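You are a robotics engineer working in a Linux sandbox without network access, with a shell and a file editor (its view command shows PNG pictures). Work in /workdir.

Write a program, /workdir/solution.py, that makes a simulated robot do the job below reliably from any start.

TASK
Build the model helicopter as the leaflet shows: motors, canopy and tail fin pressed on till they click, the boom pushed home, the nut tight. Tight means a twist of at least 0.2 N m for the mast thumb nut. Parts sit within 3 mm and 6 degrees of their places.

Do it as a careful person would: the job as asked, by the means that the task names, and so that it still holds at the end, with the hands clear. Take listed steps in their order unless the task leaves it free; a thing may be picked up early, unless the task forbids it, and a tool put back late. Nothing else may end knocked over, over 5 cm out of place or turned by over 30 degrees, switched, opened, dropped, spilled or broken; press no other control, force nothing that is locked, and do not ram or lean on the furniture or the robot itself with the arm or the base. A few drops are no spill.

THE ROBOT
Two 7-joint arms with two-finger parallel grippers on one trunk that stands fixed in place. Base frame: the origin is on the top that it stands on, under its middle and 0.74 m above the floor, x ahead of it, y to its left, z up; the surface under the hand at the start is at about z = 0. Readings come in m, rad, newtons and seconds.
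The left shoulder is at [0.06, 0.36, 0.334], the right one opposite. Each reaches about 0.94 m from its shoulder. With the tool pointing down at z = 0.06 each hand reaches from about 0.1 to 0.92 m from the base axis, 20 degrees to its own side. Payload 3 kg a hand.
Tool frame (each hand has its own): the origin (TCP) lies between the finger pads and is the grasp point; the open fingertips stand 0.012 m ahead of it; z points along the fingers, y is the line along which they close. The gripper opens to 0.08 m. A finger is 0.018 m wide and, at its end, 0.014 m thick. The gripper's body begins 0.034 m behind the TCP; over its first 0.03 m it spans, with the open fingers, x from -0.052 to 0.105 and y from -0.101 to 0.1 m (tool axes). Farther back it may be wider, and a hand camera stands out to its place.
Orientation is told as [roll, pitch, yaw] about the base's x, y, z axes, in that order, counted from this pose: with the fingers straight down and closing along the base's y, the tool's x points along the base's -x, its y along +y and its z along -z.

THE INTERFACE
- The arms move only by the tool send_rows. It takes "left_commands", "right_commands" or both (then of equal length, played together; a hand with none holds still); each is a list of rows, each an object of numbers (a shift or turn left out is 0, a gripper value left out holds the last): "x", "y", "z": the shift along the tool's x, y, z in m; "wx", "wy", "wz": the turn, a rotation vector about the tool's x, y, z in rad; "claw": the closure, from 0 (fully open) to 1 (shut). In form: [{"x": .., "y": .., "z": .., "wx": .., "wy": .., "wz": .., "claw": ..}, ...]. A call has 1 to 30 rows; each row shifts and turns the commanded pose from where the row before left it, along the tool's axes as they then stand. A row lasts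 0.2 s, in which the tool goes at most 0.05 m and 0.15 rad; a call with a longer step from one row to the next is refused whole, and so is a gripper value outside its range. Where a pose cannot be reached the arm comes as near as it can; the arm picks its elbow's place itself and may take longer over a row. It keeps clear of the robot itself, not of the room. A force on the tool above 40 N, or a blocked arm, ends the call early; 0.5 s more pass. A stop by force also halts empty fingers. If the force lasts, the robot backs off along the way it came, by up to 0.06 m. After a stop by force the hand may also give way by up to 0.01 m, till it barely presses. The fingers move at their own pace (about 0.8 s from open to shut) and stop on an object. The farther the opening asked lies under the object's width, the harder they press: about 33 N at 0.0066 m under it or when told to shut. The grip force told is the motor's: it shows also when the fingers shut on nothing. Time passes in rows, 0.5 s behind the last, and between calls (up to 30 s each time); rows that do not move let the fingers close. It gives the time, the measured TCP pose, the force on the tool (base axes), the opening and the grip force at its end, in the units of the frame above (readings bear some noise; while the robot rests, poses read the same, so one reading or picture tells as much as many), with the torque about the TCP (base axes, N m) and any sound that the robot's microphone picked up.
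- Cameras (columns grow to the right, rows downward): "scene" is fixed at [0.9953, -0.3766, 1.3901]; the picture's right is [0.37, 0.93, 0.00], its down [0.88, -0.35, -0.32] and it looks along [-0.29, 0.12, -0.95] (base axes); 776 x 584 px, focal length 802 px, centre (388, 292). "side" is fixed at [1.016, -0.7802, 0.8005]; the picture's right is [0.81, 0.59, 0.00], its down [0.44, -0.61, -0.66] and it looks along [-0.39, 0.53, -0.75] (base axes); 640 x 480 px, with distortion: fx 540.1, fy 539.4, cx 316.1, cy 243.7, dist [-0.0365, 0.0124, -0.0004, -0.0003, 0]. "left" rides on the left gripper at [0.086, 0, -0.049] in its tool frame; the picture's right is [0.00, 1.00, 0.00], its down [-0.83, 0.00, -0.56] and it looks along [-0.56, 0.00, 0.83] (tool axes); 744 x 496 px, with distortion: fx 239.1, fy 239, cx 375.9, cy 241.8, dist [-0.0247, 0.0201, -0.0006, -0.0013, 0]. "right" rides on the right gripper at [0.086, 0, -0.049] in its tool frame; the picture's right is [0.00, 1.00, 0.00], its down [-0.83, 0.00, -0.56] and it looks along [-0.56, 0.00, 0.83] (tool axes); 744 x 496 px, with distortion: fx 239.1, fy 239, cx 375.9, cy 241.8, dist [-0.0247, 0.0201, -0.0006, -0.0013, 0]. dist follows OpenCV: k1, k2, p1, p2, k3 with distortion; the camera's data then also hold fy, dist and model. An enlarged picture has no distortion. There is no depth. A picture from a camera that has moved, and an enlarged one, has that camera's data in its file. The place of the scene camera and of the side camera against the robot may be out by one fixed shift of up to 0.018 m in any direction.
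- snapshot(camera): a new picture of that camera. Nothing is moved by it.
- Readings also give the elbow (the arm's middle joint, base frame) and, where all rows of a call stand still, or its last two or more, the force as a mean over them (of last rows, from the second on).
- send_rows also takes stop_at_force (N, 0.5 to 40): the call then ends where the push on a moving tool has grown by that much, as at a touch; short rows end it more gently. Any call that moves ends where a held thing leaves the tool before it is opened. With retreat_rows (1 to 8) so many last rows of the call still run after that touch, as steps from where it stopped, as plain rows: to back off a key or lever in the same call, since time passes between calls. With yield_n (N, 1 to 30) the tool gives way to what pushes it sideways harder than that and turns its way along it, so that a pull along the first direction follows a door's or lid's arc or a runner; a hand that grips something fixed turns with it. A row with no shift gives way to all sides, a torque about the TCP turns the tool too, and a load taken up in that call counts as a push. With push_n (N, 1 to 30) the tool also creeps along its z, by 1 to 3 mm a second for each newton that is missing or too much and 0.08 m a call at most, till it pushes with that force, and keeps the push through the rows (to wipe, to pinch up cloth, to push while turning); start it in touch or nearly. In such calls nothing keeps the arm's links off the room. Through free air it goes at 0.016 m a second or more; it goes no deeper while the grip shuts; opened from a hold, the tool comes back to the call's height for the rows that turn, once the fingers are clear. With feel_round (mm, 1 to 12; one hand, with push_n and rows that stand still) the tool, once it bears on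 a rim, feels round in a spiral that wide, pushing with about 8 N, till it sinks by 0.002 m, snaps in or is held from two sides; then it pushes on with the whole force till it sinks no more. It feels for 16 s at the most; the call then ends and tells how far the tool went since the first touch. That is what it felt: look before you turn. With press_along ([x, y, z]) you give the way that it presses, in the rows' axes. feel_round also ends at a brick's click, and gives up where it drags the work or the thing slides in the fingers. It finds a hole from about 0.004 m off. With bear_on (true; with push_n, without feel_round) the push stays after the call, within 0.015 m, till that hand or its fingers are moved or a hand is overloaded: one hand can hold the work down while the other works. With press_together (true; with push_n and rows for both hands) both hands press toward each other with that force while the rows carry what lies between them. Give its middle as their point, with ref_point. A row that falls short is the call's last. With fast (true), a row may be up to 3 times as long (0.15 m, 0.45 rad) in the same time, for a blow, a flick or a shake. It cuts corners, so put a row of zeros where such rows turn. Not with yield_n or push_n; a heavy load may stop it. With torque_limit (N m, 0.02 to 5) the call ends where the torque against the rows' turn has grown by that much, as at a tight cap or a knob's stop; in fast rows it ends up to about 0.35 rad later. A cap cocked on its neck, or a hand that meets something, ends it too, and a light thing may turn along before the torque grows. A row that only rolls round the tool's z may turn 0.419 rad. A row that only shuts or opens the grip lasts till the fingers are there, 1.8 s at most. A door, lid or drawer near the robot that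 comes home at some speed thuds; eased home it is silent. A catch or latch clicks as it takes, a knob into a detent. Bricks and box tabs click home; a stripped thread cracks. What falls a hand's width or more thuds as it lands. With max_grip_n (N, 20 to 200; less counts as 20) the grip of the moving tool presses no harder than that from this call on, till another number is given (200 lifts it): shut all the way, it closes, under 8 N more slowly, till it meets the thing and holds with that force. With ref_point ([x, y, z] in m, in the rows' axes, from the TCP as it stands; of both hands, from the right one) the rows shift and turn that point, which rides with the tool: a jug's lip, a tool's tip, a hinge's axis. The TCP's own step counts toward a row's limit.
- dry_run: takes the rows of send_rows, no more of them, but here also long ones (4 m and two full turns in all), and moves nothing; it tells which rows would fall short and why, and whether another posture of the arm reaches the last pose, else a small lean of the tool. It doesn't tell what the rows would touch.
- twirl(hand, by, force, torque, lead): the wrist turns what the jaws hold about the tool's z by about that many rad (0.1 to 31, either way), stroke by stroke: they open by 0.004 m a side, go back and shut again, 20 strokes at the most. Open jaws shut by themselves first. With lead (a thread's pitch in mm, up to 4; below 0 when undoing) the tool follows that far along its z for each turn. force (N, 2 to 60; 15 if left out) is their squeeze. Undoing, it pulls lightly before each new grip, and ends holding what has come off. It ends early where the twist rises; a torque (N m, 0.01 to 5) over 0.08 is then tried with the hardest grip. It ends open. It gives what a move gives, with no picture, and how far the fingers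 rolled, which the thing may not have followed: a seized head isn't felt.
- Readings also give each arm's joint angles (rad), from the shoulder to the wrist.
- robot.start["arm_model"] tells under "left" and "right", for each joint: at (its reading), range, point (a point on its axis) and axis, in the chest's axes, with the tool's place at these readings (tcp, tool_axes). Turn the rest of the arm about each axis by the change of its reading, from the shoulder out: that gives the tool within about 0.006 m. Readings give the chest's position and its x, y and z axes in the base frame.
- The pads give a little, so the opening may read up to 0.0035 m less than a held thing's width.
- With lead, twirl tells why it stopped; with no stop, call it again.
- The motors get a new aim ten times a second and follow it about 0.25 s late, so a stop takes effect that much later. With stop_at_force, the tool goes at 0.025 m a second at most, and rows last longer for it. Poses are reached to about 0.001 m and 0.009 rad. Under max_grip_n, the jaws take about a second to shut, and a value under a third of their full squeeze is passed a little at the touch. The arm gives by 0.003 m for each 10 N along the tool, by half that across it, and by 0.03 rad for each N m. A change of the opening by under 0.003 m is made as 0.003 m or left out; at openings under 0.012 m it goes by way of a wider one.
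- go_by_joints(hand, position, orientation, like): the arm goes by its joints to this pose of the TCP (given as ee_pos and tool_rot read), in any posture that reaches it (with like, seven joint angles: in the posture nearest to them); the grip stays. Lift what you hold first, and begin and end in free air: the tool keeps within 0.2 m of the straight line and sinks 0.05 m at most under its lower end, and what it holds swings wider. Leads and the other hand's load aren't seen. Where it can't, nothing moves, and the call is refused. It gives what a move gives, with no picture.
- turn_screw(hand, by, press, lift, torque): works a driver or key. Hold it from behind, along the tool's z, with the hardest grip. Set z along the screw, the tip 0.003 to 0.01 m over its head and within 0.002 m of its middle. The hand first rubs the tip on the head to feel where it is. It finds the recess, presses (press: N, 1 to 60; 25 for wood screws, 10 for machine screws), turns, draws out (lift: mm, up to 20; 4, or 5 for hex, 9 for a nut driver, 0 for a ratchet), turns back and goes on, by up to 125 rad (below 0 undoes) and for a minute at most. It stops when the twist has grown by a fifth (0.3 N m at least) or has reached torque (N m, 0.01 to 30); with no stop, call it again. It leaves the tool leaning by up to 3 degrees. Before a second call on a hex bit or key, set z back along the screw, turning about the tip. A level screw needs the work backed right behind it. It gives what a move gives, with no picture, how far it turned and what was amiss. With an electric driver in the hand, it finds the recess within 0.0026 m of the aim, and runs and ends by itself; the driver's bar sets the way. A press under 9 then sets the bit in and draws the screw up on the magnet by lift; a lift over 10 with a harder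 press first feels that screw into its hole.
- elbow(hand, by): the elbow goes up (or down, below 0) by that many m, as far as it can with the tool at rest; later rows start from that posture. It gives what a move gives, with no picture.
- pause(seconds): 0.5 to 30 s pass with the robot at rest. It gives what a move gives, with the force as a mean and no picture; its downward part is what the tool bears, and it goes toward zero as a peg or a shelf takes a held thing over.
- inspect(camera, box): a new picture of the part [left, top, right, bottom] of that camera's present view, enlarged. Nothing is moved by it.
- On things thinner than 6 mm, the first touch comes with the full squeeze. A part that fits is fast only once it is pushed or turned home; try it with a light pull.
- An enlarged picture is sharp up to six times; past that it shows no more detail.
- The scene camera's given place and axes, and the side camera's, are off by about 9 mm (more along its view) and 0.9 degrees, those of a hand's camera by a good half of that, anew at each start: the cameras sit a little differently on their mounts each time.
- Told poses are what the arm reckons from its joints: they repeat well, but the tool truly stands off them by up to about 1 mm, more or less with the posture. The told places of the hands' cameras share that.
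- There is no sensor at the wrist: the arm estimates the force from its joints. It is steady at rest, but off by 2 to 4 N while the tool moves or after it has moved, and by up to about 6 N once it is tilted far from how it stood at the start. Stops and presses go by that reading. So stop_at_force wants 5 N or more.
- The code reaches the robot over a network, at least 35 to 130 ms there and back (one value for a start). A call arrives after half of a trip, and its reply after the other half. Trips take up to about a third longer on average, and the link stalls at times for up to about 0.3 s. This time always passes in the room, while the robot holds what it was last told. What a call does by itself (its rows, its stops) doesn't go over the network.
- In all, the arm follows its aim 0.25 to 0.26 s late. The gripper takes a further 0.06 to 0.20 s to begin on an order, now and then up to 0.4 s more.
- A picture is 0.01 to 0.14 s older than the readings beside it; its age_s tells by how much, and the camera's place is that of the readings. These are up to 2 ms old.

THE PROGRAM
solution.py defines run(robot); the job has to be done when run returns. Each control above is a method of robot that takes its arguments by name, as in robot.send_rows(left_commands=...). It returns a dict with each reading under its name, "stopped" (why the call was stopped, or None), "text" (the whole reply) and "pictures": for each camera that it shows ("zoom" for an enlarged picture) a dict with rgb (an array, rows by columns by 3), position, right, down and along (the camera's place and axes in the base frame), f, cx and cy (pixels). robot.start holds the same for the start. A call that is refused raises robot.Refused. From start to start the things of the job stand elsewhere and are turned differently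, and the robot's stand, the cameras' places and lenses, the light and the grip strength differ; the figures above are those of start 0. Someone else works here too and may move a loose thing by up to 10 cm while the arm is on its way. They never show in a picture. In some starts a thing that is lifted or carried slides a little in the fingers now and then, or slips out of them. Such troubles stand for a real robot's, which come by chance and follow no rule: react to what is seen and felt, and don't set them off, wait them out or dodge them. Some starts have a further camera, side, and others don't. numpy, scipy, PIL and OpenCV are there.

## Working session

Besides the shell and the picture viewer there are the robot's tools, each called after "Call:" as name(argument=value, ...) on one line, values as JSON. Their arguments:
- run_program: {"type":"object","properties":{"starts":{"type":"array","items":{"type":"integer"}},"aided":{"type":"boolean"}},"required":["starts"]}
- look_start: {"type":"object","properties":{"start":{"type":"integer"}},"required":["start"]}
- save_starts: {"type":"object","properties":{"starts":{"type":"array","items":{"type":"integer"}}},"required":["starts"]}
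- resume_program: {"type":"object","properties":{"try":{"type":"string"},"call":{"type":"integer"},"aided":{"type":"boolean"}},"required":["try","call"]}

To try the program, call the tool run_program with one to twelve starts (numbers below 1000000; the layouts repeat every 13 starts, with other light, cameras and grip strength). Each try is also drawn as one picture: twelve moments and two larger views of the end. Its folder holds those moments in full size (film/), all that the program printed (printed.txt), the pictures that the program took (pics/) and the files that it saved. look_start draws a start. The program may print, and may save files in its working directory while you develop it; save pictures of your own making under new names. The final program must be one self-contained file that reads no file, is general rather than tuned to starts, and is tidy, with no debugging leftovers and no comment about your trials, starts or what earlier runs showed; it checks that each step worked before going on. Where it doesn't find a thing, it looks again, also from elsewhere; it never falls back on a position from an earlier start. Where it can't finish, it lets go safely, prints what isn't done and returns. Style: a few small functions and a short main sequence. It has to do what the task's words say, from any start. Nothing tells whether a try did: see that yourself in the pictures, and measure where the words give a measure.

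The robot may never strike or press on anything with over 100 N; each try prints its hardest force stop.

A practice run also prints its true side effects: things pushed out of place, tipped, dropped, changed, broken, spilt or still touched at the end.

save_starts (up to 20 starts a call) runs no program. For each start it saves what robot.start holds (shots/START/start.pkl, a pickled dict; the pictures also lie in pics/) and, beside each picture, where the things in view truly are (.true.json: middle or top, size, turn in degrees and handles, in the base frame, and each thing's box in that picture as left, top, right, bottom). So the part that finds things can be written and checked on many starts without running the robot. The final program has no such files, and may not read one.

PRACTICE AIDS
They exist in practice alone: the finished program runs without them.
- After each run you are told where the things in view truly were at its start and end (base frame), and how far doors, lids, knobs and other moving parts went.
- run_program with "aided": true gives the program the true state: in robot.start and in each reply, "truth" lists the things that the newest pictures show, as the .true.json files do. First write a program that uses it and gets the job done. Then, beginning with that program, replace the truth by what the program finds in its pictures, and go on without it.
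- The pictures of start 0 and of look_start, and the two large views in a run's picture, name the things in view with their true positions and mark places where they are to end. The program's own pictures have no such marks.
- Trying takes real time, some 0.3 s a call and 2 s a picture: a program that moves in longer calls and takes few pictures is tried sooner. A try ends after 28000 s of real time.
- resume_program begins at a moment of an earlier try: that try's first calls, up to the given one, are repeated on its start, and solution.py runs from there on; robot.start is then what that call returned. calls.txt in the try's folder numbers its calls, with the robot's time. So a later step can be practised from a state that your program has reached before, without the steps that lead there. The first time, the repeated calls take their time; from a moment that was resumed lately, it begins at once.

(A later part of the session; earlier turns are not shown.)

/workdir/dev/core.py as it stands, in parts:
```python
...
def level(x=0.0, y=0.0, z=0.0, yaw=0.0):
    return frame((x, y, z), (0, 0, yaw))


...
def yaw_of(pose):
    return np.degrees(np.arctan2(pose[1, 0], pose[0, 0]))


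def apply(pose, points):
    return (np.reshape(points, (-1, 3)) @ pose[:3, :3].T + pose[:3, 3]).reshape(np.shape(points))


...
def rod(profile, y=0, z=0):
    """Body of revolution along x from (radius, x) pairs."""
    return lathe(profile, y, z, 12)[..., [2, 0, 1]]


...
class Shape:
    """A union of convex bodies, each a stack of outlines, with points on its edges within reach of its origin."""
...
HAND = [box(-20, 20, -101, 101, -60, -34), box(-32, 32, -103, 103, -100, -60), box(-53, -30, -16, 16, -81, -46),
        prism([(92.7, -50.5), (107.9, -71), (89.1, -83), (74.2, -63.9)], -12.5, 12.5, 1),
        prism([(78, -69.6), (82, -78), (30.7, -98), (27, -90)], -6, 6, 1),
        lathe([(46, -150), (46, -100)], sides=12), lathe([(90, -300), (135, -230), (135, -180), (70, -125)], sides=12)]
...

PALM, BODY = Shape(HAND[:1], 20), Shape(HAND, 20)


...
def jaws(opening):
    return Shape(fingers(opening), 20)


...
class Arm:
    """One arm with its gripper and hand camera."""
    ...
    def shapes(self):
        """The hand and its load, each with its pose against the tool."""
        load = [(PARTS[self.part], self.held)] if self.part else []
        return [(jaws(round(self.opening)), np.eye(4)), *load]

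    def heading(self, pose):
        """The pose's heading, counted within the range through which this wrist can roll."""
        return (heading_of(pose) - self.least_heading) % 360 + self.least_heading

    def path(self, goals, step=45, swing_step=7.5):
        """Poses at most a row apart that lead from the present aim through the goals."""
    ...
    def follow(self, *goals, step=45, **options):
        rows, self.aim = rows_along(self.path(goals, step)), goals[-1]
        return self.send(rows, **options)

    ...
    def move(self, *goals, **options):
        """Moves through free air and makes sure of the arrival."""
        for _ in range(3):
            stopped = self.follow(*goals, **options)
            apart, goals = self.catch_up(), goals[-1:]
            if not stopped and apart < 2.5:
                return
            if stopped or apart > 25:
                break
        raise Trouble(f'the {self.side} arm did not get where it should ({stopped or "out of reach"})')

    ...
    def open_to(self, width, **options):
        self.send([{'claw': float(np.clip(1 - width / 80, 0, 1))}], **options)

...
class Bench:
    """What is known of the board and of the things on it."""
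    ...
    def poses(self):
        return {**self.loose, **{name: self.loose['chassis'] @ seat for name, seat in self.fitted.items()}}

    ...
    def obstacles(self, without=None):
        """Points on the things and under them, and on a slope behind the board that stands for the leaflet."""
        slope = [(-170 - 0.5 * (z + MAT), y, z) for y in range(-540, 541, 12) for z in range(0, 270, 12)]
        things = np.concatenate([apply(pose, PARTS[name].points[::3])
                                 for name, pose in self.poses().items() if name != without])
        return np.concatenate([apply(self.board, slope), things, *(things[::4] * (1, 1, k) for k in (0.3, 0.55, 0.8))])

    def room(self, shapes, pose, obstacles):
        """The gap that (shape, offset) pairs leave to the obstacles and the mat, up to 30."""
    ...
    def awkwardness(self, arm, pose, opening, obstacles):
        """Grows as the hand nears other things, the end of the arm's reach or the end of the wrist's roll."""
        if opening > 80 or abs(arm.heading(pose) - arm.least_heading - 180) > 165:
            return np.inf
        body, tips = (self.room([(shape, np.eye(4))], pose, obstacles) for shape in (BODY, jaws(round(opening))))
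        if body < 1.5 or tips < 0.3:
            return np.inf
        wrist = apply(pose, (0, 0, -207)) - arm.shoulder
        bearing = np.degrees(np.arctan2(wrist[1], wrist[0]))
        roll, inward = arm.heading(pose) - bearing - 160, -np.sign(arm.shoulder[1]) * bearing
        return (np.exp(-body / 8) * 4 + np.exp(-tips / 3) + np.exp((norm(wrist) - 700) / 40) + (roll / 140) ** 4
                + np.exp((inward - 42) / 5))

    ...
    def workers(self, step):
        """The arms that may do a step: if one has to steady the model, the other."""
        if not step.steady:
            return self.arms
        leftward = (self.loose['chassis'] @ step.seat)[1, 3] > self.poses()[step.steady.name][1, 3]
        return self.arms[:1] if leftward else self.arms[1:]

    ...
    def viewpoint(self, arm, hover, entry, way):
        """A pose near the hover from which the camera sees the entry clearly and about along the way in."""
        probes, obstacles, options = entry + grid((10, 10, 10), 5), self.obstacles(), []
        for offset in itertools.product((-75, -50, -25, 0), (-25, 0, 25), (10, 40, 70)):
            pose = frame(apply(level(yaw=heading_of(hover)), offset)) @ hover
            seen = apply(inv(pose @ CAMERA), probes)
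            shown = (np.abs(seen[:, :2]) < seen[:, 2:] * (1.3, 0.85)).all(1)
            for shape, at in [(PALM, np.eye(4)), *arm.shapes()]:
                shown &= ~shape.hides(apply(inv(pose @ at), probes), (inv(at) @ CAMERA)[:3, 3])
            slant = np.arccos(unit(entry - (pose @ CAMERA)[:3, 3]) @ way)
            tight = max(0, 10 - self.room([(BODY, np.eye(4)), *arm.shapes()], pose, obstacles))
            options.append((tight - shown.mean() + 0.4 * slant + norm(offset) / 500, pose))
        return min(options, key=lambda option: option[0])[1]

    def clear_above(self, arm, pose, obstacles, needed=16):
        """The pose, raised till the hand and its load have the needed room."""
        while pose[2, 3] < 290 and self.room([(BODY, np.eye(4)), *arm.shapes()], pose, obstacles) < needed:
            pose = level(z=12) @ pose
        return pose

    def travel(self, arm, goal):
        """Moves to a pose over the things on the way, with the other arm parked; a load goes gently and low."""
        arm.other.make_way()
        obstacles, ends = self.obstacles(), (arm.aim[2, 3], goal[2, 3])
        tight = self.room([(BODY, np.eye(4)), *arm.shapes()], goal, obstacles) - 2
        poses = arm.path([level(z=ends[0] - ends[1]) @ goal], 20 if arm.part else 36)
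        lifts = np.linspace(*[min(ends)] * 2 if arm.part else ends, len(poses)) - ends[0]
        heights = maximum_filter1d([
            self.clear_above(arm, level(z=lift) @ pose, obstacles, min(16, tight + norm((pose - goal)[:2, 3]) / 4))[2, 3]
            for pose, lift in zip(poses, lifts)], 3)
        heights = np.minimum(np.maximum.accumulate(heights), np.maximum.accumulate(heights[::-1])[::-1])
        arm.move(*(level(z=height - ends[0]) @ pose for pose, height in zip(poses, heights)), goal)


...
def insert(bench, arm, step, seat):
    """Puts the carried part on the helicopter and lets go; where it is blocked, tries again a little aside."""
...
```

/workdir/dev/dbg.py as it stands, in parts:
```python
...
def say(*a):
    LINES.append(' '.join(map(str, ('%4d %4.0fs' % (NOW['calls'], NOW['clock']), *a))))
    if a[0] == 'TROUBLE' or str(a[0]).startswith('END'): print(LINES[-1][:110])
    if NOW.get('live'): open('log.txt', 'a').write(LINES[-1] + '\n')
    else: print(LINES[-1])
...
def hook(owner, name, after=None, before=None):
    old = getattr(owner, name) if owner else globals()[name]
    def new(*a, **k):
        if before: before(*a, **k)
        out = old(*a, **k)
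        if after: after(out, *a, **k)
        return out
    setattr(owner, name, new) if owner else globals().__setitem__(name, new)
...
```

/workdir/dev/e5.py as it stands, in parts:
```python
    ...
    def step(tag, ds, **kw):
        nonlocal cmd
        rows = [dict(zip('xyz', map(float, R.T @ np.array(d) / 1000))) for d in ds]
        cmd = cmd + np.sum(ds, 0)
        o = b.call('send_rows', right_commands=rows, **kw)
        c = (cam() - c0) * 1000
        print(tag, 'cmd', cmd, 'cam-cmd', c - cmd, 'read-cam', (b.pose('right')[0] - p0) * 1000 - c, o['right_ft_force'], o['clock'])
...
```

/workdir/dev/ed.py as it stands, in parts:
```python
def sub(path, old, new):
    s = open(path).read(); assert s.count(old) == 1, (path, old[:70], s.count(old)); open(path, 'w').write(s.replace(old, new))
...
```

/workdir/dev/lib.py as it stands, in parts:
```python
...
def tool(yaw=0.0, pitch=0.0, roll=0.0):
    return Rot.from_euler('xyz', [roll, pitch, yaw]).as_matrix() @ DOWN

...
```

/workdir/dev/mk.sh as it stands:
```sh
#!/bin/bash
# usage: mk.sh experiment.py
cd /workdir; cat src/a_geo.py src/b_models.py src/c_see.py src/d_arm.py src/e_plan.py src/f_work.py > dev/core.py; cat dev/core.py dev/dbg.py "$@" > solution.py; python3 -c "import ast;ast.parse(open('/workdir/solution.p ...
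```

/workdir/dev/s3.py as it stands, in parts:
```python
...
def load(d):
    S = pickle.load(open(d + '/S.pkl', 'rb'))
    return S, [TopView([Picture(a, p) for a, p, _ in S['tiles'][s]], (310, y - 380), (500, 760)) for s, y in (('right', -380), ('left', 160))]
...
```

```bash
cd /workdir; cat src/a_geo.py src/c_see.py
```

```text
"""Builds the model helicopter. Lengths are in mm, angles in degrees, forces in N."""
import contextlib
import functools
import itertools
import re
from typing import NamedTuple

import cv2
import numpy as np
from numpy.linalg import inv, norm
from scipy.ndimage import maximum_filter1d
from scipy.spatial import cKDTree
from scipy.spatial.transform import Rotation


class Trouble(Exception):
    """A step did not work."""


# ---------------------------------------------------------------- geometry

def frame(place=(0, 0, 0), turn=(0, 0, 0)):
    """Pose from a place and a rotation vector."""
    pose = np.eye(4)
    pose[:3, :3] = Rotation.from_rotvec(turn, degrees=True).as_matrix()
    pose[:3, 3] = place
    return pose


def level(x=0.0, y=0.0, z=0.0, yaw=0.0):
    return frame((x, y, z), (0, 0, yaw))


def turn_of(pose):
    return Rotation.from_matrix(pose[:3, :3]).as_rotvec(degrees=True)


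def yaw_of(pose):
    return np.degrees(np.arctan2(pose[1, 0], pose[0, 0]))


def apply(pose, points):
    return (np.reshape(points, (-1, 3)) @ pose[:3, :3].T + pose[:3, 3]).reshape(np.shape(points))


def unit(vectors):
    return vectors / (norm(vectors, axis=-1, keepdims=True) + 1e-12)


def grid(spans, step):
    return np.array(list(itertools.product(*(np.arange(-(s // step), s // step + 1) * step for s in spans))), float)


def batches(values):
    return np.array_split(values, len(values) // 500 + 1)


def lathe(profile, x=0, y=0, sides=32):
    """Upright body of revolution from (radius, height) pairs."""
    a = np.arange(sides) * 2 * np.pi / sides
    return np.array([np.c_[x + r * np.cos(a), y + r * np.sin(a), np.full(sides, z)] for r, z in profile])


def rod(profile, y=0, z=0):
    """Body of revolution along x from (radius, x) pairs."""
    return lathe(profile, y, z, 12)[..., [2, 0, 1]]


def disc(radius, z, x=0):
    return lathe([(radius, z), (radius, z + 0.02)], x)


def prism(outline, low, high, axis=2):
    return np.array([np.insert(np.array(outline, float), axis, end, axis=1) for end in (low, high)])


def box(x0, x1, y0, y1, z0, z1):
    return prism([(x0, y0), (x1, y0), (x1, y1), (x0, y1)], z0, z1)


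class Shape:
    """A union of convex bodies, each a stack of outlines, with points on its edges within reach of its origin."""

    def __init__(self, bodies, step=1.0, reach=np.inf):
        self.bodies, self.hulls, edges = bodies, [], []
        for corner in bodies:
            ahead, sides = np.roll(corner, -1, 1), corner.shape[1]
            caps = np.repeat(unit(np.cross(corner, ahead).sum(1))[:, None], sides, 1)
            walls = unit(np.cross(ahead[1:] - corner[:-1], corner[1:] - ahead[:-1]))
            normal = np.concatenate([caps[:1], walls, caps[-1:]])
            outward = np.concatenate([corner[:1], corner]) - corner.mean((0, 1))
            normal *= np.sign((outward * normal).sum(-1, keepdims=True))
            edges += [np.stack([corner, ahead, normal[:-1], normal[1:]], 2),
                      np.stack([corner[:-1], corner[1:], normal[1:-1], np.roll(normal[1:-1], 1, 1)], 2)]
            planes = normal.reshape(-1, 3)[sides - 1:1 - sides]
            self.hulls.append((planes, (corner.reshape(-1, 3) @ planes.T).max(0)))
        edges = np.concatenate([e.reshape(-1, 4, 3) for e in edges])
        counts = np.ceil((norm(edges[:, 1] - edges[:, 0], axis=1) - 0.1) / step).clip(0).astype(int)
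        share = np.concatenate([(np.arange(n) + 0.5) / n for n in counts if n])[:, None]
        edges = np.repeat(edges, counts, 0)
        points = edges[:, 0] * (1 - share) + edges[:, 1] * share
        self.points, edges = (values[norm(points, axis=1) < reach] for values in (points, edges))
        self.tangents, self.faces = unit(edges[:, 1] - edges[:, 0]), edges[:, 2:]
        self.sharp = (self.faces[:, 0] * self.faces[:, 1]).sum(1) < 0.8
        self.corners = np.concatenate([body.reshape(-1, 3) for body in bodies])
        self.radius = norm(self.points, axis=1).max()

    def lowest(self, pose):
        return apply(pose, self.corners)[:, 2].min()

    def distance(self, points):
        """How far the nearest of the points stays away."""
        return min((points @ planes.T - offsets).max(1).min() for planes, offsets in self.hulls)

    def hides(self, points, eye):
        hidden = np.zeros(len(points), bool)
        for planes, offsets in self.hulls:
            rate = (eye - points) @ planes.T
            cross = (offsets - 0.1 - points @ planes.T) / np.where(rate == 0, 1e-9, rate)
            hidden |= np.where(rate < 0, cross, 0).max(1) < np.where(rate >= 0, cross, 1).min(1).clip(max=1)
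        return hidden

    def outline(self, pose, eye, others=()):
        """Points and tangents of the edges that show from the eye, with other (shape, pose) in the way."""
        facing = ((apply(inv(pose), eye) - self.points)[:, None] * self.faces).sum(2) > 0
        shown = np.flatnonzero((facing[:, 0] != facing[:, 1]) | (self.sharp & facing[:, 0]))
        for shape, at in [(self, pose), *others]:
            shown = shown[~shape.hides(apply(inv(at) @ pose, self.points[shown]), apply(inv(at), eye))]
        return apply(pose, self.points[shown]), self.tangents[shown] @ pose[:3, :3].T


# ---------------------------------------------------------------- pictures

class Picture:
    """An undistorted picture from a camera at a known pose, with the things that block its view."""

    def __init__(self, data, pose, blockers=()):
        self.rgb, self.f, self.centre = data['rgb'], data['f'], np.array([data['cx'], data['cy']])
        self.pose, self.blockers = pose, list(blockers)
        self.size = np.array(self.rgb.shape[1::-1])
        self.smooth = cv2.GaussianBlur(np.sqrt(self.rgb.astype(np.float32) + 10), (0, 0), 0.8)

    def project(self, points):
        x, y, z = np.moveaxis(apply(inv(self.pose), points), -1, 0)
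        scale = self.f / np.maximum(z, 1)
        return np.stack([x * scale + self.centre[0], y * scale + self.centre[1]], -1)

    def at(self, image, points, *layer):
        column, row = np.moveaxis(self.project(points), -1, 0).astype(int)
        return image[(row.clip(0, self.size[1] - 1), column.clip(0, self.size[0] - 1), *layer)]

    def sample(self, image, pixels):
        return cv2.remap(image, (pixels - 0.5).astype(np.float32), None, cv2.INTER_CUBIC,
                         borderMode=cv2.BORDER_REPLICATE)

    def edges(self, shape, pose):
        """The shape's edge points in view, their pixels and the edges' normals in the picture."""
        points, tangents = shape.outline(pose, self.pose[:3, 3], self.blockers)
        pixels = self.project(points)
        normals = unit(self.project(points + 0.1 * tangents) - pixels)[:, ::-1] * (-1, 1)
        inside = ((pixels > 4) & (pixels < self.size - 4)).all(1)
        return points[inside], pixels[inside], normals[inside]

    def misses(self, pixels, normals, reach):
        """How far along each normal the likeliest edge lies, in pixels; NaN where there is none."""
        steps = np.arange(-reach - 2, reach + 2.1, 0.5)
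        line = pixels[:, None] + steps[:, None] * normals[:, None]
        profile = sum(self.sample(self.smooth, line + k * normals[:, None, ::-1] * (-1, 1)) for k in (-1.5, 0, 1.5))
        slope, steps = norm(profile[:, 4:] - profile[:, :-4], axis=2) / 3, steps[3:-3]
        before, here, after = slope[:, :-2], slope[:, 1:-1], slope[:, 2:]
        merit = (here >= before) * (here > after) * (here > 0.35) * np.sqrt(here) * np.exp(-(steps / reach) ** 2)
        found = steps + 0.25 * (before - after) / np.minimum(before - 2 * here + after, -1e-6)
        return np.where(merit.max(1) > 0, found[np.arange(len(found)), merit.argmax(1)], np.nan)

    def agreement(self, shape, pose, shifts, slack):
        """For each shift of the pose, the share of the shape's edges that the picture shows within the slack."""
        points, _, normals = self.edges(shape, pose)
        if not len(points):
            return np.zeros(len(shifts))
        some = slice(None, None, len(points) // 200 + 1)
        sector = np.round(np.arctan2(normals[some, 1], normals[some, 0]) / np.pi * 8).astype(int) % 8
        radius = max(1, slack * self.f / apply(inv(self.pose), points)[:, 2].mean())
        nearness = np.exp(-0.5 * (np.arange(256) / radius) ** 2)
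        return np.concatenate([nearness[self.at(self.edge_distances, points[some] + few[:, None], sector)].mean(1)
                               for few in batches(shifts)])

    def edge_distances(self):
        """The distance to the nearest edge, for each pixel and each of eight directions."""
        dx, dy = (cv2.Sobel(self.smooth, cv2.CV_32F, *order, scale=0.25) for order in ((1, 0), (0, 1)))
        xx, xy, yy = (dx * dx).sum(2), (dx * dy).sum(2), (dy * dy).sum(2)
        strength, angle = np.sqrt(xx + yy), np.arctan2(2 * xy, xx - yy)
        edge = (strength > 0.5) & (strength > 1.2 * cv2.blur(strength, (5, 5)))
        blank = ((~edge | (np.cos(angle - k * np.pi / 4) < 0.75)).astype(np.uint8) for k in range(8))
        return np.dstack([cv2.convertScaleAbs(cv2.distanceTransform(mask, cv2.DIST_L2, 3).clip(0, 255)) for mask in blank])


def search(views, pose, spans, step):
    """The pose nearby whose edges the (picture, shape) views show best, and how well, from 0 to 1.

    The six spans are shifts along the pose's axes and turns about them, told as ways of the shape's rim.
    """
    shifts = grid(spans[:3], step) @ pose[:3, :3].T
    poses = [pose @ frame(turn=np.degrees(way / views[0][1].radius)) for way in grid(spans[3:], step)]
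    scores = np.array([np.mean([picture.agreement(shape, turned, shifts, 0.7 * step) for picture, shape in views], 0)
                       for turned in poses])
    turn, shift = np.unravel_index(scores.argmax(), scores.shape)
    return frame(shifts[shift]) @ poses[turn], scores.max()


def refine(views, pose, expected, doubt):
    """Fits a pose to the edges in the views; doubt is how far each of its six values may stray from the expected.

    Returns the pose and the share of the edges that were found.
    """
    outlines = [(picture, *picture.edges(shape, pose)[::2]) for picture, shape in views]
    outlines = [(picture, apply(inv(pose), points), normals) for picture, points, normals in outlines if len(points)]
    if not outlines:
        return pose, 0.0
    for reach in (8, 6, 4, 3, 2, 2):
        slopes, misses = [], []
        for picture, points, normals in outlines:
            pixels, seen = picture.project(apply(pose, points)), inv(picture.pose) @ pose
            across = np.c_[normals * picture.f, -(normals * (pixels - picture.centre)).sum(1)]
            pull = across / apply(seen, points)[:, 2:] @ seen[:3, :3]
            slopes.append(np.c_[pull, np.radians(np.cross(points, pull))])
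            misses.append(picture.misses(pixels, normals, reach))
        misses = np.concatenate(misses)
        slope, miss = np.concatenate(slopes)[np.isfinite(misses)], misses[np.isfinite(misses)]
        back, trust, step = inv(pose) @ expected, 1 / np.square(doubt), np.zeros(6)
        for _ in range(8):
            weighted = slope.T * 0.2 / (1 + ((miss - slope @ step) / (0.25 * reach)) ** 2)
            step = np.linalg.solve(weighted @ slope + np.diag(trust),
                                   weighted @ miss + trust * np.r_[back[:3, 3], turn_of(back)])
        pose = pose @ frame(step[:3], step[3:])
    return pose, np.sum(np.abs(miss) < 1.2) / len(misses)


def match(views, expected, spans, doubt, step=2.0):
    """Searches coarsely, then finely, and fits."""
    pose, _ = search(views, expected, spans, step)
    pose, _ = search(views, pose, np.minimum(spans, step), step / 3)
    return refine(views, pose, expected, doubt)


class TopView(Picture):
    """Pictures from one place, joined into one that shows an area of the table from straight above."""

    def __init__(self, tiles, corner, size, scale=0.55):
        eye, (rows, columns) = tiles[0].pose[:3, 3], np.int32(np.divide(size, scale))
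        corners = np.float32([(0, 0), (columns, 0), (columns, rows), (0, rows)])
        ground = np.c_[corners[:, ::-1] * scale + corner, [MAT] * 4]
        rgb = np.zeros((rows, columns, 3), np.float32)
        for tile in tiles:
            warp = cv2.getPerspectiveTransform(np.float32(tile.project(ground) - 0.5), corners - 0.5)
            colours = cv2.warpPerspective(tile.rgb, warp, (columns, rows), None, cv2.INTER_CUBIC, cv2.BORDER_REPLICATE)
            inside = cv2.warpPerspective(np.pad(np.ones(tile.size[::-1] - 4, np.uint8), 2), warp, (columns, rows)) > 0
            both = inside & rgb.any(2)
            gain = np.median(rgb[both] / (colours[both] + 0.5), axis=0) if both.any() else 1
            rgb[inside] = (colours[inside] + np.float32(0.5)) * np.float32(gain)
        cy, cx = (eye[:2] - corner) / scale
        super().__init__(dict(rgb=rgb, f=(eye[2] - MAT) / scale, cx=cx, cy=cy), level(*eye, 90) @ frame(turn=(180, 0, 0)))

    def balance(self, mat):
        """Tells each pixel's colour against that at the given points of the mat."""
        logs = np.log(cv2.GaussianBlur(self.rgb, (0, 0), 1) + 8)
        pixels = self.project(mat)
        logs -= np.median(self.at(logs, mat[((pixels > 0) & (pixels < self.size)).all(1)]), axis=0)
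        self.tones = np.dstack([logs.mean(2), logs[..., 0] - logs[..., 1], logs[..., 2] - logs[..., 1]])
        self.unclaimed = np.pad(np.ones(self.size[::-1] - 2, np.uint8), 1)

    def claim(self, shape, pose):
        """Takes a thing that has been found out of the further search."""
        for body in shape.bodies:
            outline = cv2.convexHull(self.project(apply(pose, body.reshape(-1, 3))).astype(np.int32))
            cv2.fillConvexPoly(self.unclaimed, outline, 0)

    def likeness(self, part):
        """How much each pixel has the part's colour, from 0 to 1."""
        spread = 0.04 + 0.3 * norm(part.colour[1:])
        return np.exp(-0.5 * np.square((self.tones - np.float32(part.colour)) / np.float32((0.33, spread, spread))).sum(2))

    def candidates(self, part, rest, places):
        """The few poses at which the part's colour best fills its outline, each with that merit."""
        like = self.likeness(part) * self.unclaimed
        paint = Shape([apply(rest, body) for body in part.painted])
        some = np.random.default_rng(0).choice(len(paint.points), 60)
        points, outward = paint.points[some], unit(paint.faces[some].sum(1) * (1, 1, 0))
        places = places[self.at(cv2.dilate(like, np.ones((75, 75), np.uint8)), places + points.mean(0) * (0, 0, 1)) > 0.5]
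        yaws = np.linspace(0, part.period, int(np.radians(part.period) * part.radius / 6) + 1, endpoint=False)
        merits = np.zeros((len(yaws), len(places)))
        for merit, yaw in zip(merits, yaws):
            for offset, weight in ((-2, 1), (5, -0.5)):
                samples = apply(level(yaw=yaw), points - points.mean(0) + offset * outward) + points.mean(0) * (0, 0, 1)
                merit += weight * np.concatenate([self.at(like, few[:, None] + samples).mean(1) for few in batches(places)])
        for _ in range(6 if len(places) else 0):
            turn, place = np.unravel_index(merits.argmax(), merits.shape)
            yield level(*places[place], yaws[turn]) @ frame(points.mean(0) * (-1, -1, 0)) @ rest, merits.max()
            merits[np.ix_(np.cos(np.radians(yaws - yaws[turn])) > 0.7, norm(places - places[place], axis=1) < 12)] = -1


def find(views, part, places, last_seen=None):
    """The likeliest pose of a part that stands at one of the places, and its merit from 0 to 1."""
    def climb(view, pose, filled):
        for span, step in ((8, 2), (4.5, 1.5), (1, 1)):
            pose, agreed = search([(view, part)], pose, (span, span, 0, 0, 0, span * bool(part.period)), step)
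        return agreed * filled ** 0.5, pose

    found = [(0, None)] + [climb(view, last_seen, 0.6) for view in views if last_seen is not None]
    if max(merit for merit, _ in found) < 0.45:
        for view in views:
            options = view.candidates(part, level(z=part.rests if last_seen is None else 0), places)
            found += [climb(view, *option) for option in options if option[1] > 0.15]
    return max(found, key=lambda option: option[0])[::-1]


def merits_of(views, likes, part, poses, slack):
    """For each of many poses, how well the views that cover it show the part's colour and its edges."""
    some = np.random.default_rng(0).choice(len(part.points), 400)
    paint = np.random.default_rng(0).choice(part.paint, 40)
    turns, places = poses[:, :3, :3].transpose(0, 2, 1), poses[:, None, :3, 3]
    points, paint, tangents = part.points[some] @ turns + places, paint @ turns + places, part.tangents[some] @ turns
    total, covering = 0, 0
    for view, like in zip(views, likes):
        sight = (turns @ (view.pose[:3, 3] - places).transpose(0, 2, 1))[..., 0]
        front, back = (sight @ part.faces[some, side].T > 0 for side in (0, 1))
        which, edge = np.nonzero((front != back) | (part.sharp[some] & front))
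        shown = points[which, edge]
        along = view.project(shown + tangents[which, edge]) - view.project(shown)
        sector = np.round(np.arctan2(along[:, 1], along[:, 0]) / np.pi * 8 + 4).astype(int) % 8
        nearness = np.exp(-0.5 * (view.at(view.edge_distances, shown, sector) / (slack / 0.55)) ** 2)
        agreed = np.bincount(which, nearness, len(poses)) / (np.bincount(which, None, len(poses)) + 3)
        inside = (np.abs(view.project(paint.mean(1)) / view.size - 0.5) < 0.48).all(1)
        total, covering = total + inside * agreed * view.at(like, paint).mean(1) ** 0.5, covering + inside
    return total / np.maximum(covering, 2)


def find_fallen(views, part, board, last_seen):
    """The likeliest pose, in any attitude, and its merit: random poses are shaken less and less, and the best kept."""
    random, middle = np.random.default_rng(), part.painted[0].mean((0, 1))
    likes = [view.likeness(part) * (0.4 + 0.6 * view.unclaimed.astype(np.float32)) for view in views]
    places = apply(board, random.uniform((-165, -460, 0), (220, 460, 100), (400000, 3)))
    weights = np.sort([view.at(cv2.blur(like, (9, 9)), places) for view, like in zip(views, likes)], 0)[-2] ** 3 + 1e-9
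    poses = np.tile(np.eye(4), (4000, 1, 1))
    poses[:, :3, :3] = Rotation.from_euler('zxz', random.uniform(0, 360, (4000, 3)) * (1, 0, 1) + np.outer(
        random.choice((0, 0, 20, 70, 90, 90, 180), 4000), (0, 1, 0)), degrees=True).as_matrix()
    poses[:, :3, 3] = random.choice(places, 4000, p=weights / weights.sum()) - poses[:, :3, :3] @ middle
    poses[:40], poses[40:80] = last_seen, at_rest(part, last_seen)
    centre = part.points.mean(0)
    arms = np.array([norm(np.cross(part.points - centre, axis), axis=1).max() for axis in np.eye(3)])
    for slack, count in ((5, 4000), (3.5, 1200), (2.5, 400), (1.5, 150), (1, 50)):
        poses = poses[:count]
        merits = merits_of(views, likes, part, poses, slack)
        for _ in range(min(150, 30000 // count)):
            sizes = slack * np.exp(random.normal(0, 0.8, (count, 1)))
            steps = np.tile(np.eye(4), (count, 1, 1))
            steps[:, :3, :3] = Rotation.from_rotvec(random.normal(0, sizes / arms)).as_matrix()
            steps[:, :3, 3] = centre - steps[:, :3, :3] @ centre
            tried = poses @ steps
            tried[:, :3, 3] += random.normal(0, sizes * (0.6, 0.6, 1.5))
            tried[:, 2, 3] -= ((tried[:, 2, :3] @ part.corners.T).min(1) + tried[:, 2, 3]).clip(max=0)
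            gained = merits_of(views, likes, part, tried, slack)
            poses[gained > merits], merits = tried[gained > merits], np.maximum(merits, gained)
        on_board = apply(inv(board), poses[:, :3, 3])[:, 0] > -170
        merits *= on_board * (1 - norm(poses[:, :2, 3] - last_seen[:2, 3], axis=1) / 2500)
        poses = poses[np.argsort(-merits)]
    return poses[0], merits.max()
```

```bash
cd /workdir; cp -r src old/src_026; cat dev/ed.py; cat > /tmp/e1.py <<'E'
exec(open('/workdir/dev/ed.py').read())
sub(D, "PALM, BODY = Shape(HAND[:1], 20), Shape(HAND, 20)", "PALM, BODY = Shape(HAND[:1], 20), Shape(HAND, 20)\nWRIST = Shape([apply(level(88, yaw=90), rod([(53, -50), (53, 110), (35, 130)]))], 20)")
sub(D, '''    def heading(self, pose):''', '''    def bulk(self, pose):
        """The gripper's body and the wrist, which stands out toward the elbow, each with its pose against the tool."""
        elbow = self.shoulder + (apply(pose, (0, 0, -210)) - self.shoulder) * (0.4, 0.4, 0) + (0, 0, 240)
        x, y, _ = apply(inv(pose), elbow)
        return [(BODY, np.eye(4)), (WRIST, level(z=-210, yaw=np.degrees(np.arctan2(y, x))))]

    def heading(self, pose):''')
sub(D, "            if stopped or apart > 25:", "            if stopped or apart > 25 or 'leant' in self.reply['text']:")
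sub(E, "        body, tips = (self.room([(shape, np.eye(4))], pose, obstacles) for shape in (BODY, jaws(round(opening))))",
 "        body, tips = (self.room(shapes, pose, obstacles) for shapes in (arm.bulk(pose), [(jaws(round(opening)), np.eye(4))]))")
sub(E, "self.room([(BODY, np.eye(4)), *arm.shapes()], pose, obstacles))\n            options", "self.room(arm.bulk(pose) + arm.shapes(), pose, obstacles))\n            options")
sub(E, "self.room([(BODY, np.eye(4)), *arm.shapes()], pose, obstacles) < needed", "self.room(arm.bulk(pose) + arm.shapes(), pose, obstacles) < needed")
sub(E, "self.room([(BODY, np.eye(4)), *arm.shapes()], goal, obstacles) - 2", "self.room(arm.bulk(goal) + arm.shapes(), goal, obstacles) - 2")
E
python3 /tmp/e1.py; dev/mk.sh; grep -n "BODY" src/*.py
cat > dev/w1.py <<'E'
import sys,pickle,glob,numpy as np
sys.path.insert(0,'/workdir/dev'); from core import *
np.set_printoptions(suppress=True,precision=1,linewidth=200)
for run in sorted(glob.glob('/workdir/runs/026_*')):
    J=pickle.load(open(run+'/joints.pkl','rb'))
    S=sorted(pickle.load(open(f,'rb')) for f in glob.glob(run+'/state_*.pkl')) if 0 else sorted((pickle.load(open(f,'rb')) for f in glob.glob(run+'/state_*.pkl')),key=lambda s:s[0])
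    out=[];errs=[]
    for j in J:
        st=[s for s in S if s[0]<=j[0]]
        if not st: continue
        st=st[-1][1]
        b=Bench.__new__(Bench); b.__dict__.update({k:v for k,v in st.items() if k!='arms'})
        a=Arm.__new__(Arm); a.side=j[1]; a.shoulder=st['arms'][j[1]=='right']['shoulder']; a.reply={a.side+'_ee_pos':j[2],a.side+'_tool_rot':j[3]}
        P=a.pose
        if P[2,3]>200: continue
        bulk=a.bulk(P)
        x,y,_=apply(inv(P),np.array(j[5])*1000); err=(yaw_of(bulk[1][1])-np.degrees(np.arctan2(y,x))+180)%360-180
        errs.append(err)
        key=id(st)
        if key!=globals().get('last'): obs=b.obstacles(); last=key
        r=b.room(bulk[1:],P,obs)
        if r<12 or j[6]: out.append((j[0],j[1][0],round(r),round(err),j[6]))
    print(run[-12:],'err',np.percentile(np.abs(errs),[50,90,100]),out[:14],len(out))
E
export OMP_NUM_THREADS=1 OPENBLAS_NUM_THREADS=1; python3 dev/w1.py
```

```text
def sub(path, old, new):
    s = open(path).read(); assert s.count(old) == 1, (path, old[:70], s.count(old)); open(path, 'w').write(s.replace(old, new))
def between(path, first, nxt, new):
    s = open(path).read(); assert s.count(first) == 1, (path, first, s.count(first)); a = s.index(first); b = s.index(nxt, a + 1) if nxt else len(s)
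    open(path, 'w').write(s[:a] + new + s[b:])
A, B, C, D, E, F = ('/workdir/src/%s.py' % n for n in ('a_geo', 'b_models', 'c_see', 'd_arm', 'e_plan', 'f_work')); G = '/workdir/dev/dbg.py'
src/d_arm.py:5:PALM, BODY = Shape(HAND[:1], 20), Shape(HAND, 20)
src/d_arm.py:74:        return [(BODY, np.eye(4)), (WRIST, level(z=-210, yaw=np.degrees(np.arctan2(y, x))))]
026_start103 err [ 6.6 16.9 42. ] [] 0
026_start104 err [ 6.1 21.5 44.4] [] 0
026_start105 err [ 4.7 20.9 41.8] [] 0
/026_start14 err [ 3.4 21.  30.5] [(182, 'r', -1, -1, True), (183, 'r', -1, -1, True), (184, 'r', -1, -1, True), (185, 'r', -1, -1, True)] 4
/026_start15 err [ 2.9 10.9 28.4] [] 0
/026_start16 err [ 2.  10.2 15.5] [] 0
/026_start18 err [ 4.6 14.8 28.4] [] 0
/026_start21 err [ 4.8 10.4 18.9] [(70, 'r', 11, 4, False), (71, 'r', 8, 4, False), (72, 'r', 8, 4, False), (701, 'r', 11, 6, False), (702, 'r', 12, 6, False), (703, 'r', 12, 6, False)] 6
```

```bash
cd /workdir; cat > /tmp/e2.py <<'E'
exec(open('/workdir/dev/ed.py').read())
sub(C, "        merits *= on_board * (1 - norm(poses[:, :2, 3] - last_seen[:2, 3], axis=1) / 2500)",
 "        merits *= on_board * (1 - norm(poses[:, :2, 3] - last_seen[:2, 3], axis=1) / 2500 + poses[:, 2, 2] / 30)")
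E
python3 /tmp/e2.py
cat > dev/y4.py <<'E'

def _undo(o, bench, step):
    if step.name not in bench.home: return
    arm = bench.workers(step)[0]; top = arm.aim
    arm.move(level(z=-30) @ arm.aim, step=10); start = arm.aim
    def tz(n): return np.mean([arm.robot.pause(seconds=0.5)[arm.side + '_ft_torque'][2] for _ in range(n)])
    arm.open_to(0); base = tz(10); prof = []
    for k in range(10):
        arm.follow(arm.aim @ level(yaw=-2)); prof.append(round(float(tz(4) - base), 2))
    say('  UNDO', prof, 'grip', arm.reply[arm.side + '_gripper_force'])
    arm.open_to(34); arm.move(start); arm.move(top, step=10)
hook(None, 'tighten', _undo)
E
dev/mk.sh dev/y4.py; export OMP_NUM_THREADS=1 OPENBLAS_NUM_THREADS=1; (python3 dev/s8.py 1 > /tmp/s8_1.txt 2>&1 &) ; python3 dev/s8.py 8 > /tmp/s8_8.txt 2>&1; sleep 5; tail -40 /tmp/s8_1.txt | cut -c1-150; echo; tail -40 /tmp/s8_8.txt | cut -c1-150; rm -f state_*.pkl
```

```text
  plan ('right head 75 lean 42', 'right head 121 lean 42')
   3.4s rows 119 59 71 95 95 95 95 95 119 143 167 167 167 167 167 167 167 191 203 215 239 239 239 239 239 239 239 241 241 241 241 229 220 219 218 217 
== swash plate
  plan ('right head 108 lean 42', 'right head 106 lean 42')
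   2.1s rows 108 55 91 133 175 175 175 187 223 235 235 235 236 238 238 238 226 217 216 214 213 212 211 210 209 208 207 203 199 195 191 187 184 180 176
== boom
  plan ('left head 91 lean 0', 'left head 91 lean 1')
  grip canopy right head 91 lean 42
  grip boom left head 91 lean 1
   0.4s rows 188 56 56 56 68 68 80 80 80 80 80 56 59 85 85 85 49 49 49 49 49 49 49 49 49 49 49 49 49 49 49 49 49 49
== fin
  plan ('left head 91 lean 0', 'left head 91 lean 1')
  grip canopy right head 91 lean 42
   0.4s rows 177 53 53 53 65 89 89 89 89 89 89 97 87 87 99 99 99 87 78 77 76 75 74 73 72 71 69 68
== black rotor
  plan ('right head 61 lean 42', 'right head 151 lean 42')
   1.2s rows 106 58 58 70 70 70 70 70 70 70 70 70 94 118 118 130 130 154 196 238 238 238 239 241 241 241 229 220 219 218 216 215 214 213 212 211 210 2
== sleeve
  plan ('right head 105 lean 42', 'right head 106 lean 42')
   2.9s rows 96 61 85 109 121 153 185 217 217 217 217 217 229 241 241 241 242 244 244 244 232 223 222 221 219 218 217 216 215 214 213 209 205 201 197 
== yellow rotor
  plan ('right head 61 lean 42', 'right head 151 lean 42')
   1.2s rows 92 58 58 70 70 70 70 70 106 142 154 154 154 154 154 196 238 238 238 238 239 241 241 241 229 220 219 218 216 215 214 213 212 211 210 206 2
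== balance bar
  plan ('right head 135 lean 42', 'right head 136 lean 42')
   1.3s rows 81 59 59 59 83 115 147 179 203 203 203 203 203 203 203 239 239 240 242 242 242 230 221 220 219 217 216 215 214 213 212 211 207 204 200 19
== nut
  plan ('right head 165 lean 0', 'right head 166 lean 0')
  grip fin left head 91 lean 1
  grip nut right head 181 lean 0
Traceback (most recent call last):
  File "/workdir/dev/s8.py", line 50, in <module>
    t = time.time(); f.rows = 0; f.trace = []; print('==', st.name); fit(b, st)
                                                                     ~~~^^^^^^^
  File "<string>", line 1346, in new
  File "<string>", line 1245, in fit
  File "<string>", line 1347, in new
  File "<string>", line 1414, in _undo
  File "<string>", line 1413, in tz
AttributeError: 'Fake' object has no attribute 'pause'

  plan ('left head 270 lean 42', 'left head 225 lean 42')
   2.4s rows 150 59 59 95 95 95 95 95 95 95 95 95 95 95 95 95 107 107 107 131 167 203 239 239 240 242 242 242 242 230 221 220 219 217 216 215 214 213 
== swash plate
  plan ('right head 90 lean 42', 'right head 90 lean 42')
   2.3s rows 155 55 85 115 157 199 199 199 199 235 235 235 235 236 238 238 238 226 217 216 214 213 212 211 210 209 208 207 203 199 195 191 187 184 180
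== boom
  plan ('left head 90 lean 0', 'left head 90 lean 1')
  grip canopy right head 90 lean 42
  grip boom left head 90 lean 1
   0.5s rows 175 56 56 68 68 80 80 80 80 80 56 60 86 86 86 50 50 50 50 50 50 50 50 50 50 50 50 50 50 50 50 50 50
== fin
  plan ('left head 90 lean 0', 'left head 90 lean 1')
  grip canopy right head 90 lean 42
   0.5s rows 139 54 54 54 90 90 90 90 90 90 90 98 88 88 100 100 100 88 79 78 76 75 74 73 72 71 70 69
== black rotor
  plan ('right head 60 lean 42', 'right head 150 lean 42')
   1.2s rows 113 58 58 70 70 70 70 70 70 70 70 70 94 118 118 130 142 154 196 238 238 238 239 241 241 241 229 220 219 218 217 216 215 213 212 211 210 2
== sleeve
  plan ('left head 270 lean 42', 'left head 225 lean 42')
   2.3s rows 127 85 109 133 133 133 133 145 145 177 209 241 241 242 244 244 244 232 223 222 221 220 219 218 216 215 214 213 209 205 201 197 194 190 18
== yellow rotor
  plan ('right head 60 lean 42', 'right head 150 lean 42')
   1.3s rows 92 58 58 70 70 70 70 70 106 142 154 154 154 154 154 196 238 238 238 238 239 241 241 241 229 220 219 218 217 216 215 213 212 211 210 206 2
== balance bar
  plan ('right head 120 lean 42', 'right head 120 lean 42')
   1.2s rows 81 59 59 83 83 123 163 203 203 203 203 203 203 203 239 239 240 242 242 242 230 221 220 219 218 217 216 214 213 212 211 208 204 201 197 19
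== nut
  plan ('right head 165 lean 0', 'right head 210 lean 0')
  grip fin left head 90 lean 1
  grip nut right head 180 lean 0
Traceback (most recent call last):
  File "/workdir/dev/s8.py", line 50, in <module>
    t = time.time(); f.rows = 0; f.trace = []; print('==', st.name); fit(b, st)
                                                                     ~~~^^^^^^^
  File "<string>", line 1346, in new
  File "<string>", line 1245, in fit
  File "<string>", line 1347, in new
  File "<string>", line 1414, in _undo
  File "<string>", line 1413, in tz
AttributeError: 'Fake' object has no attribute 'pause'
```

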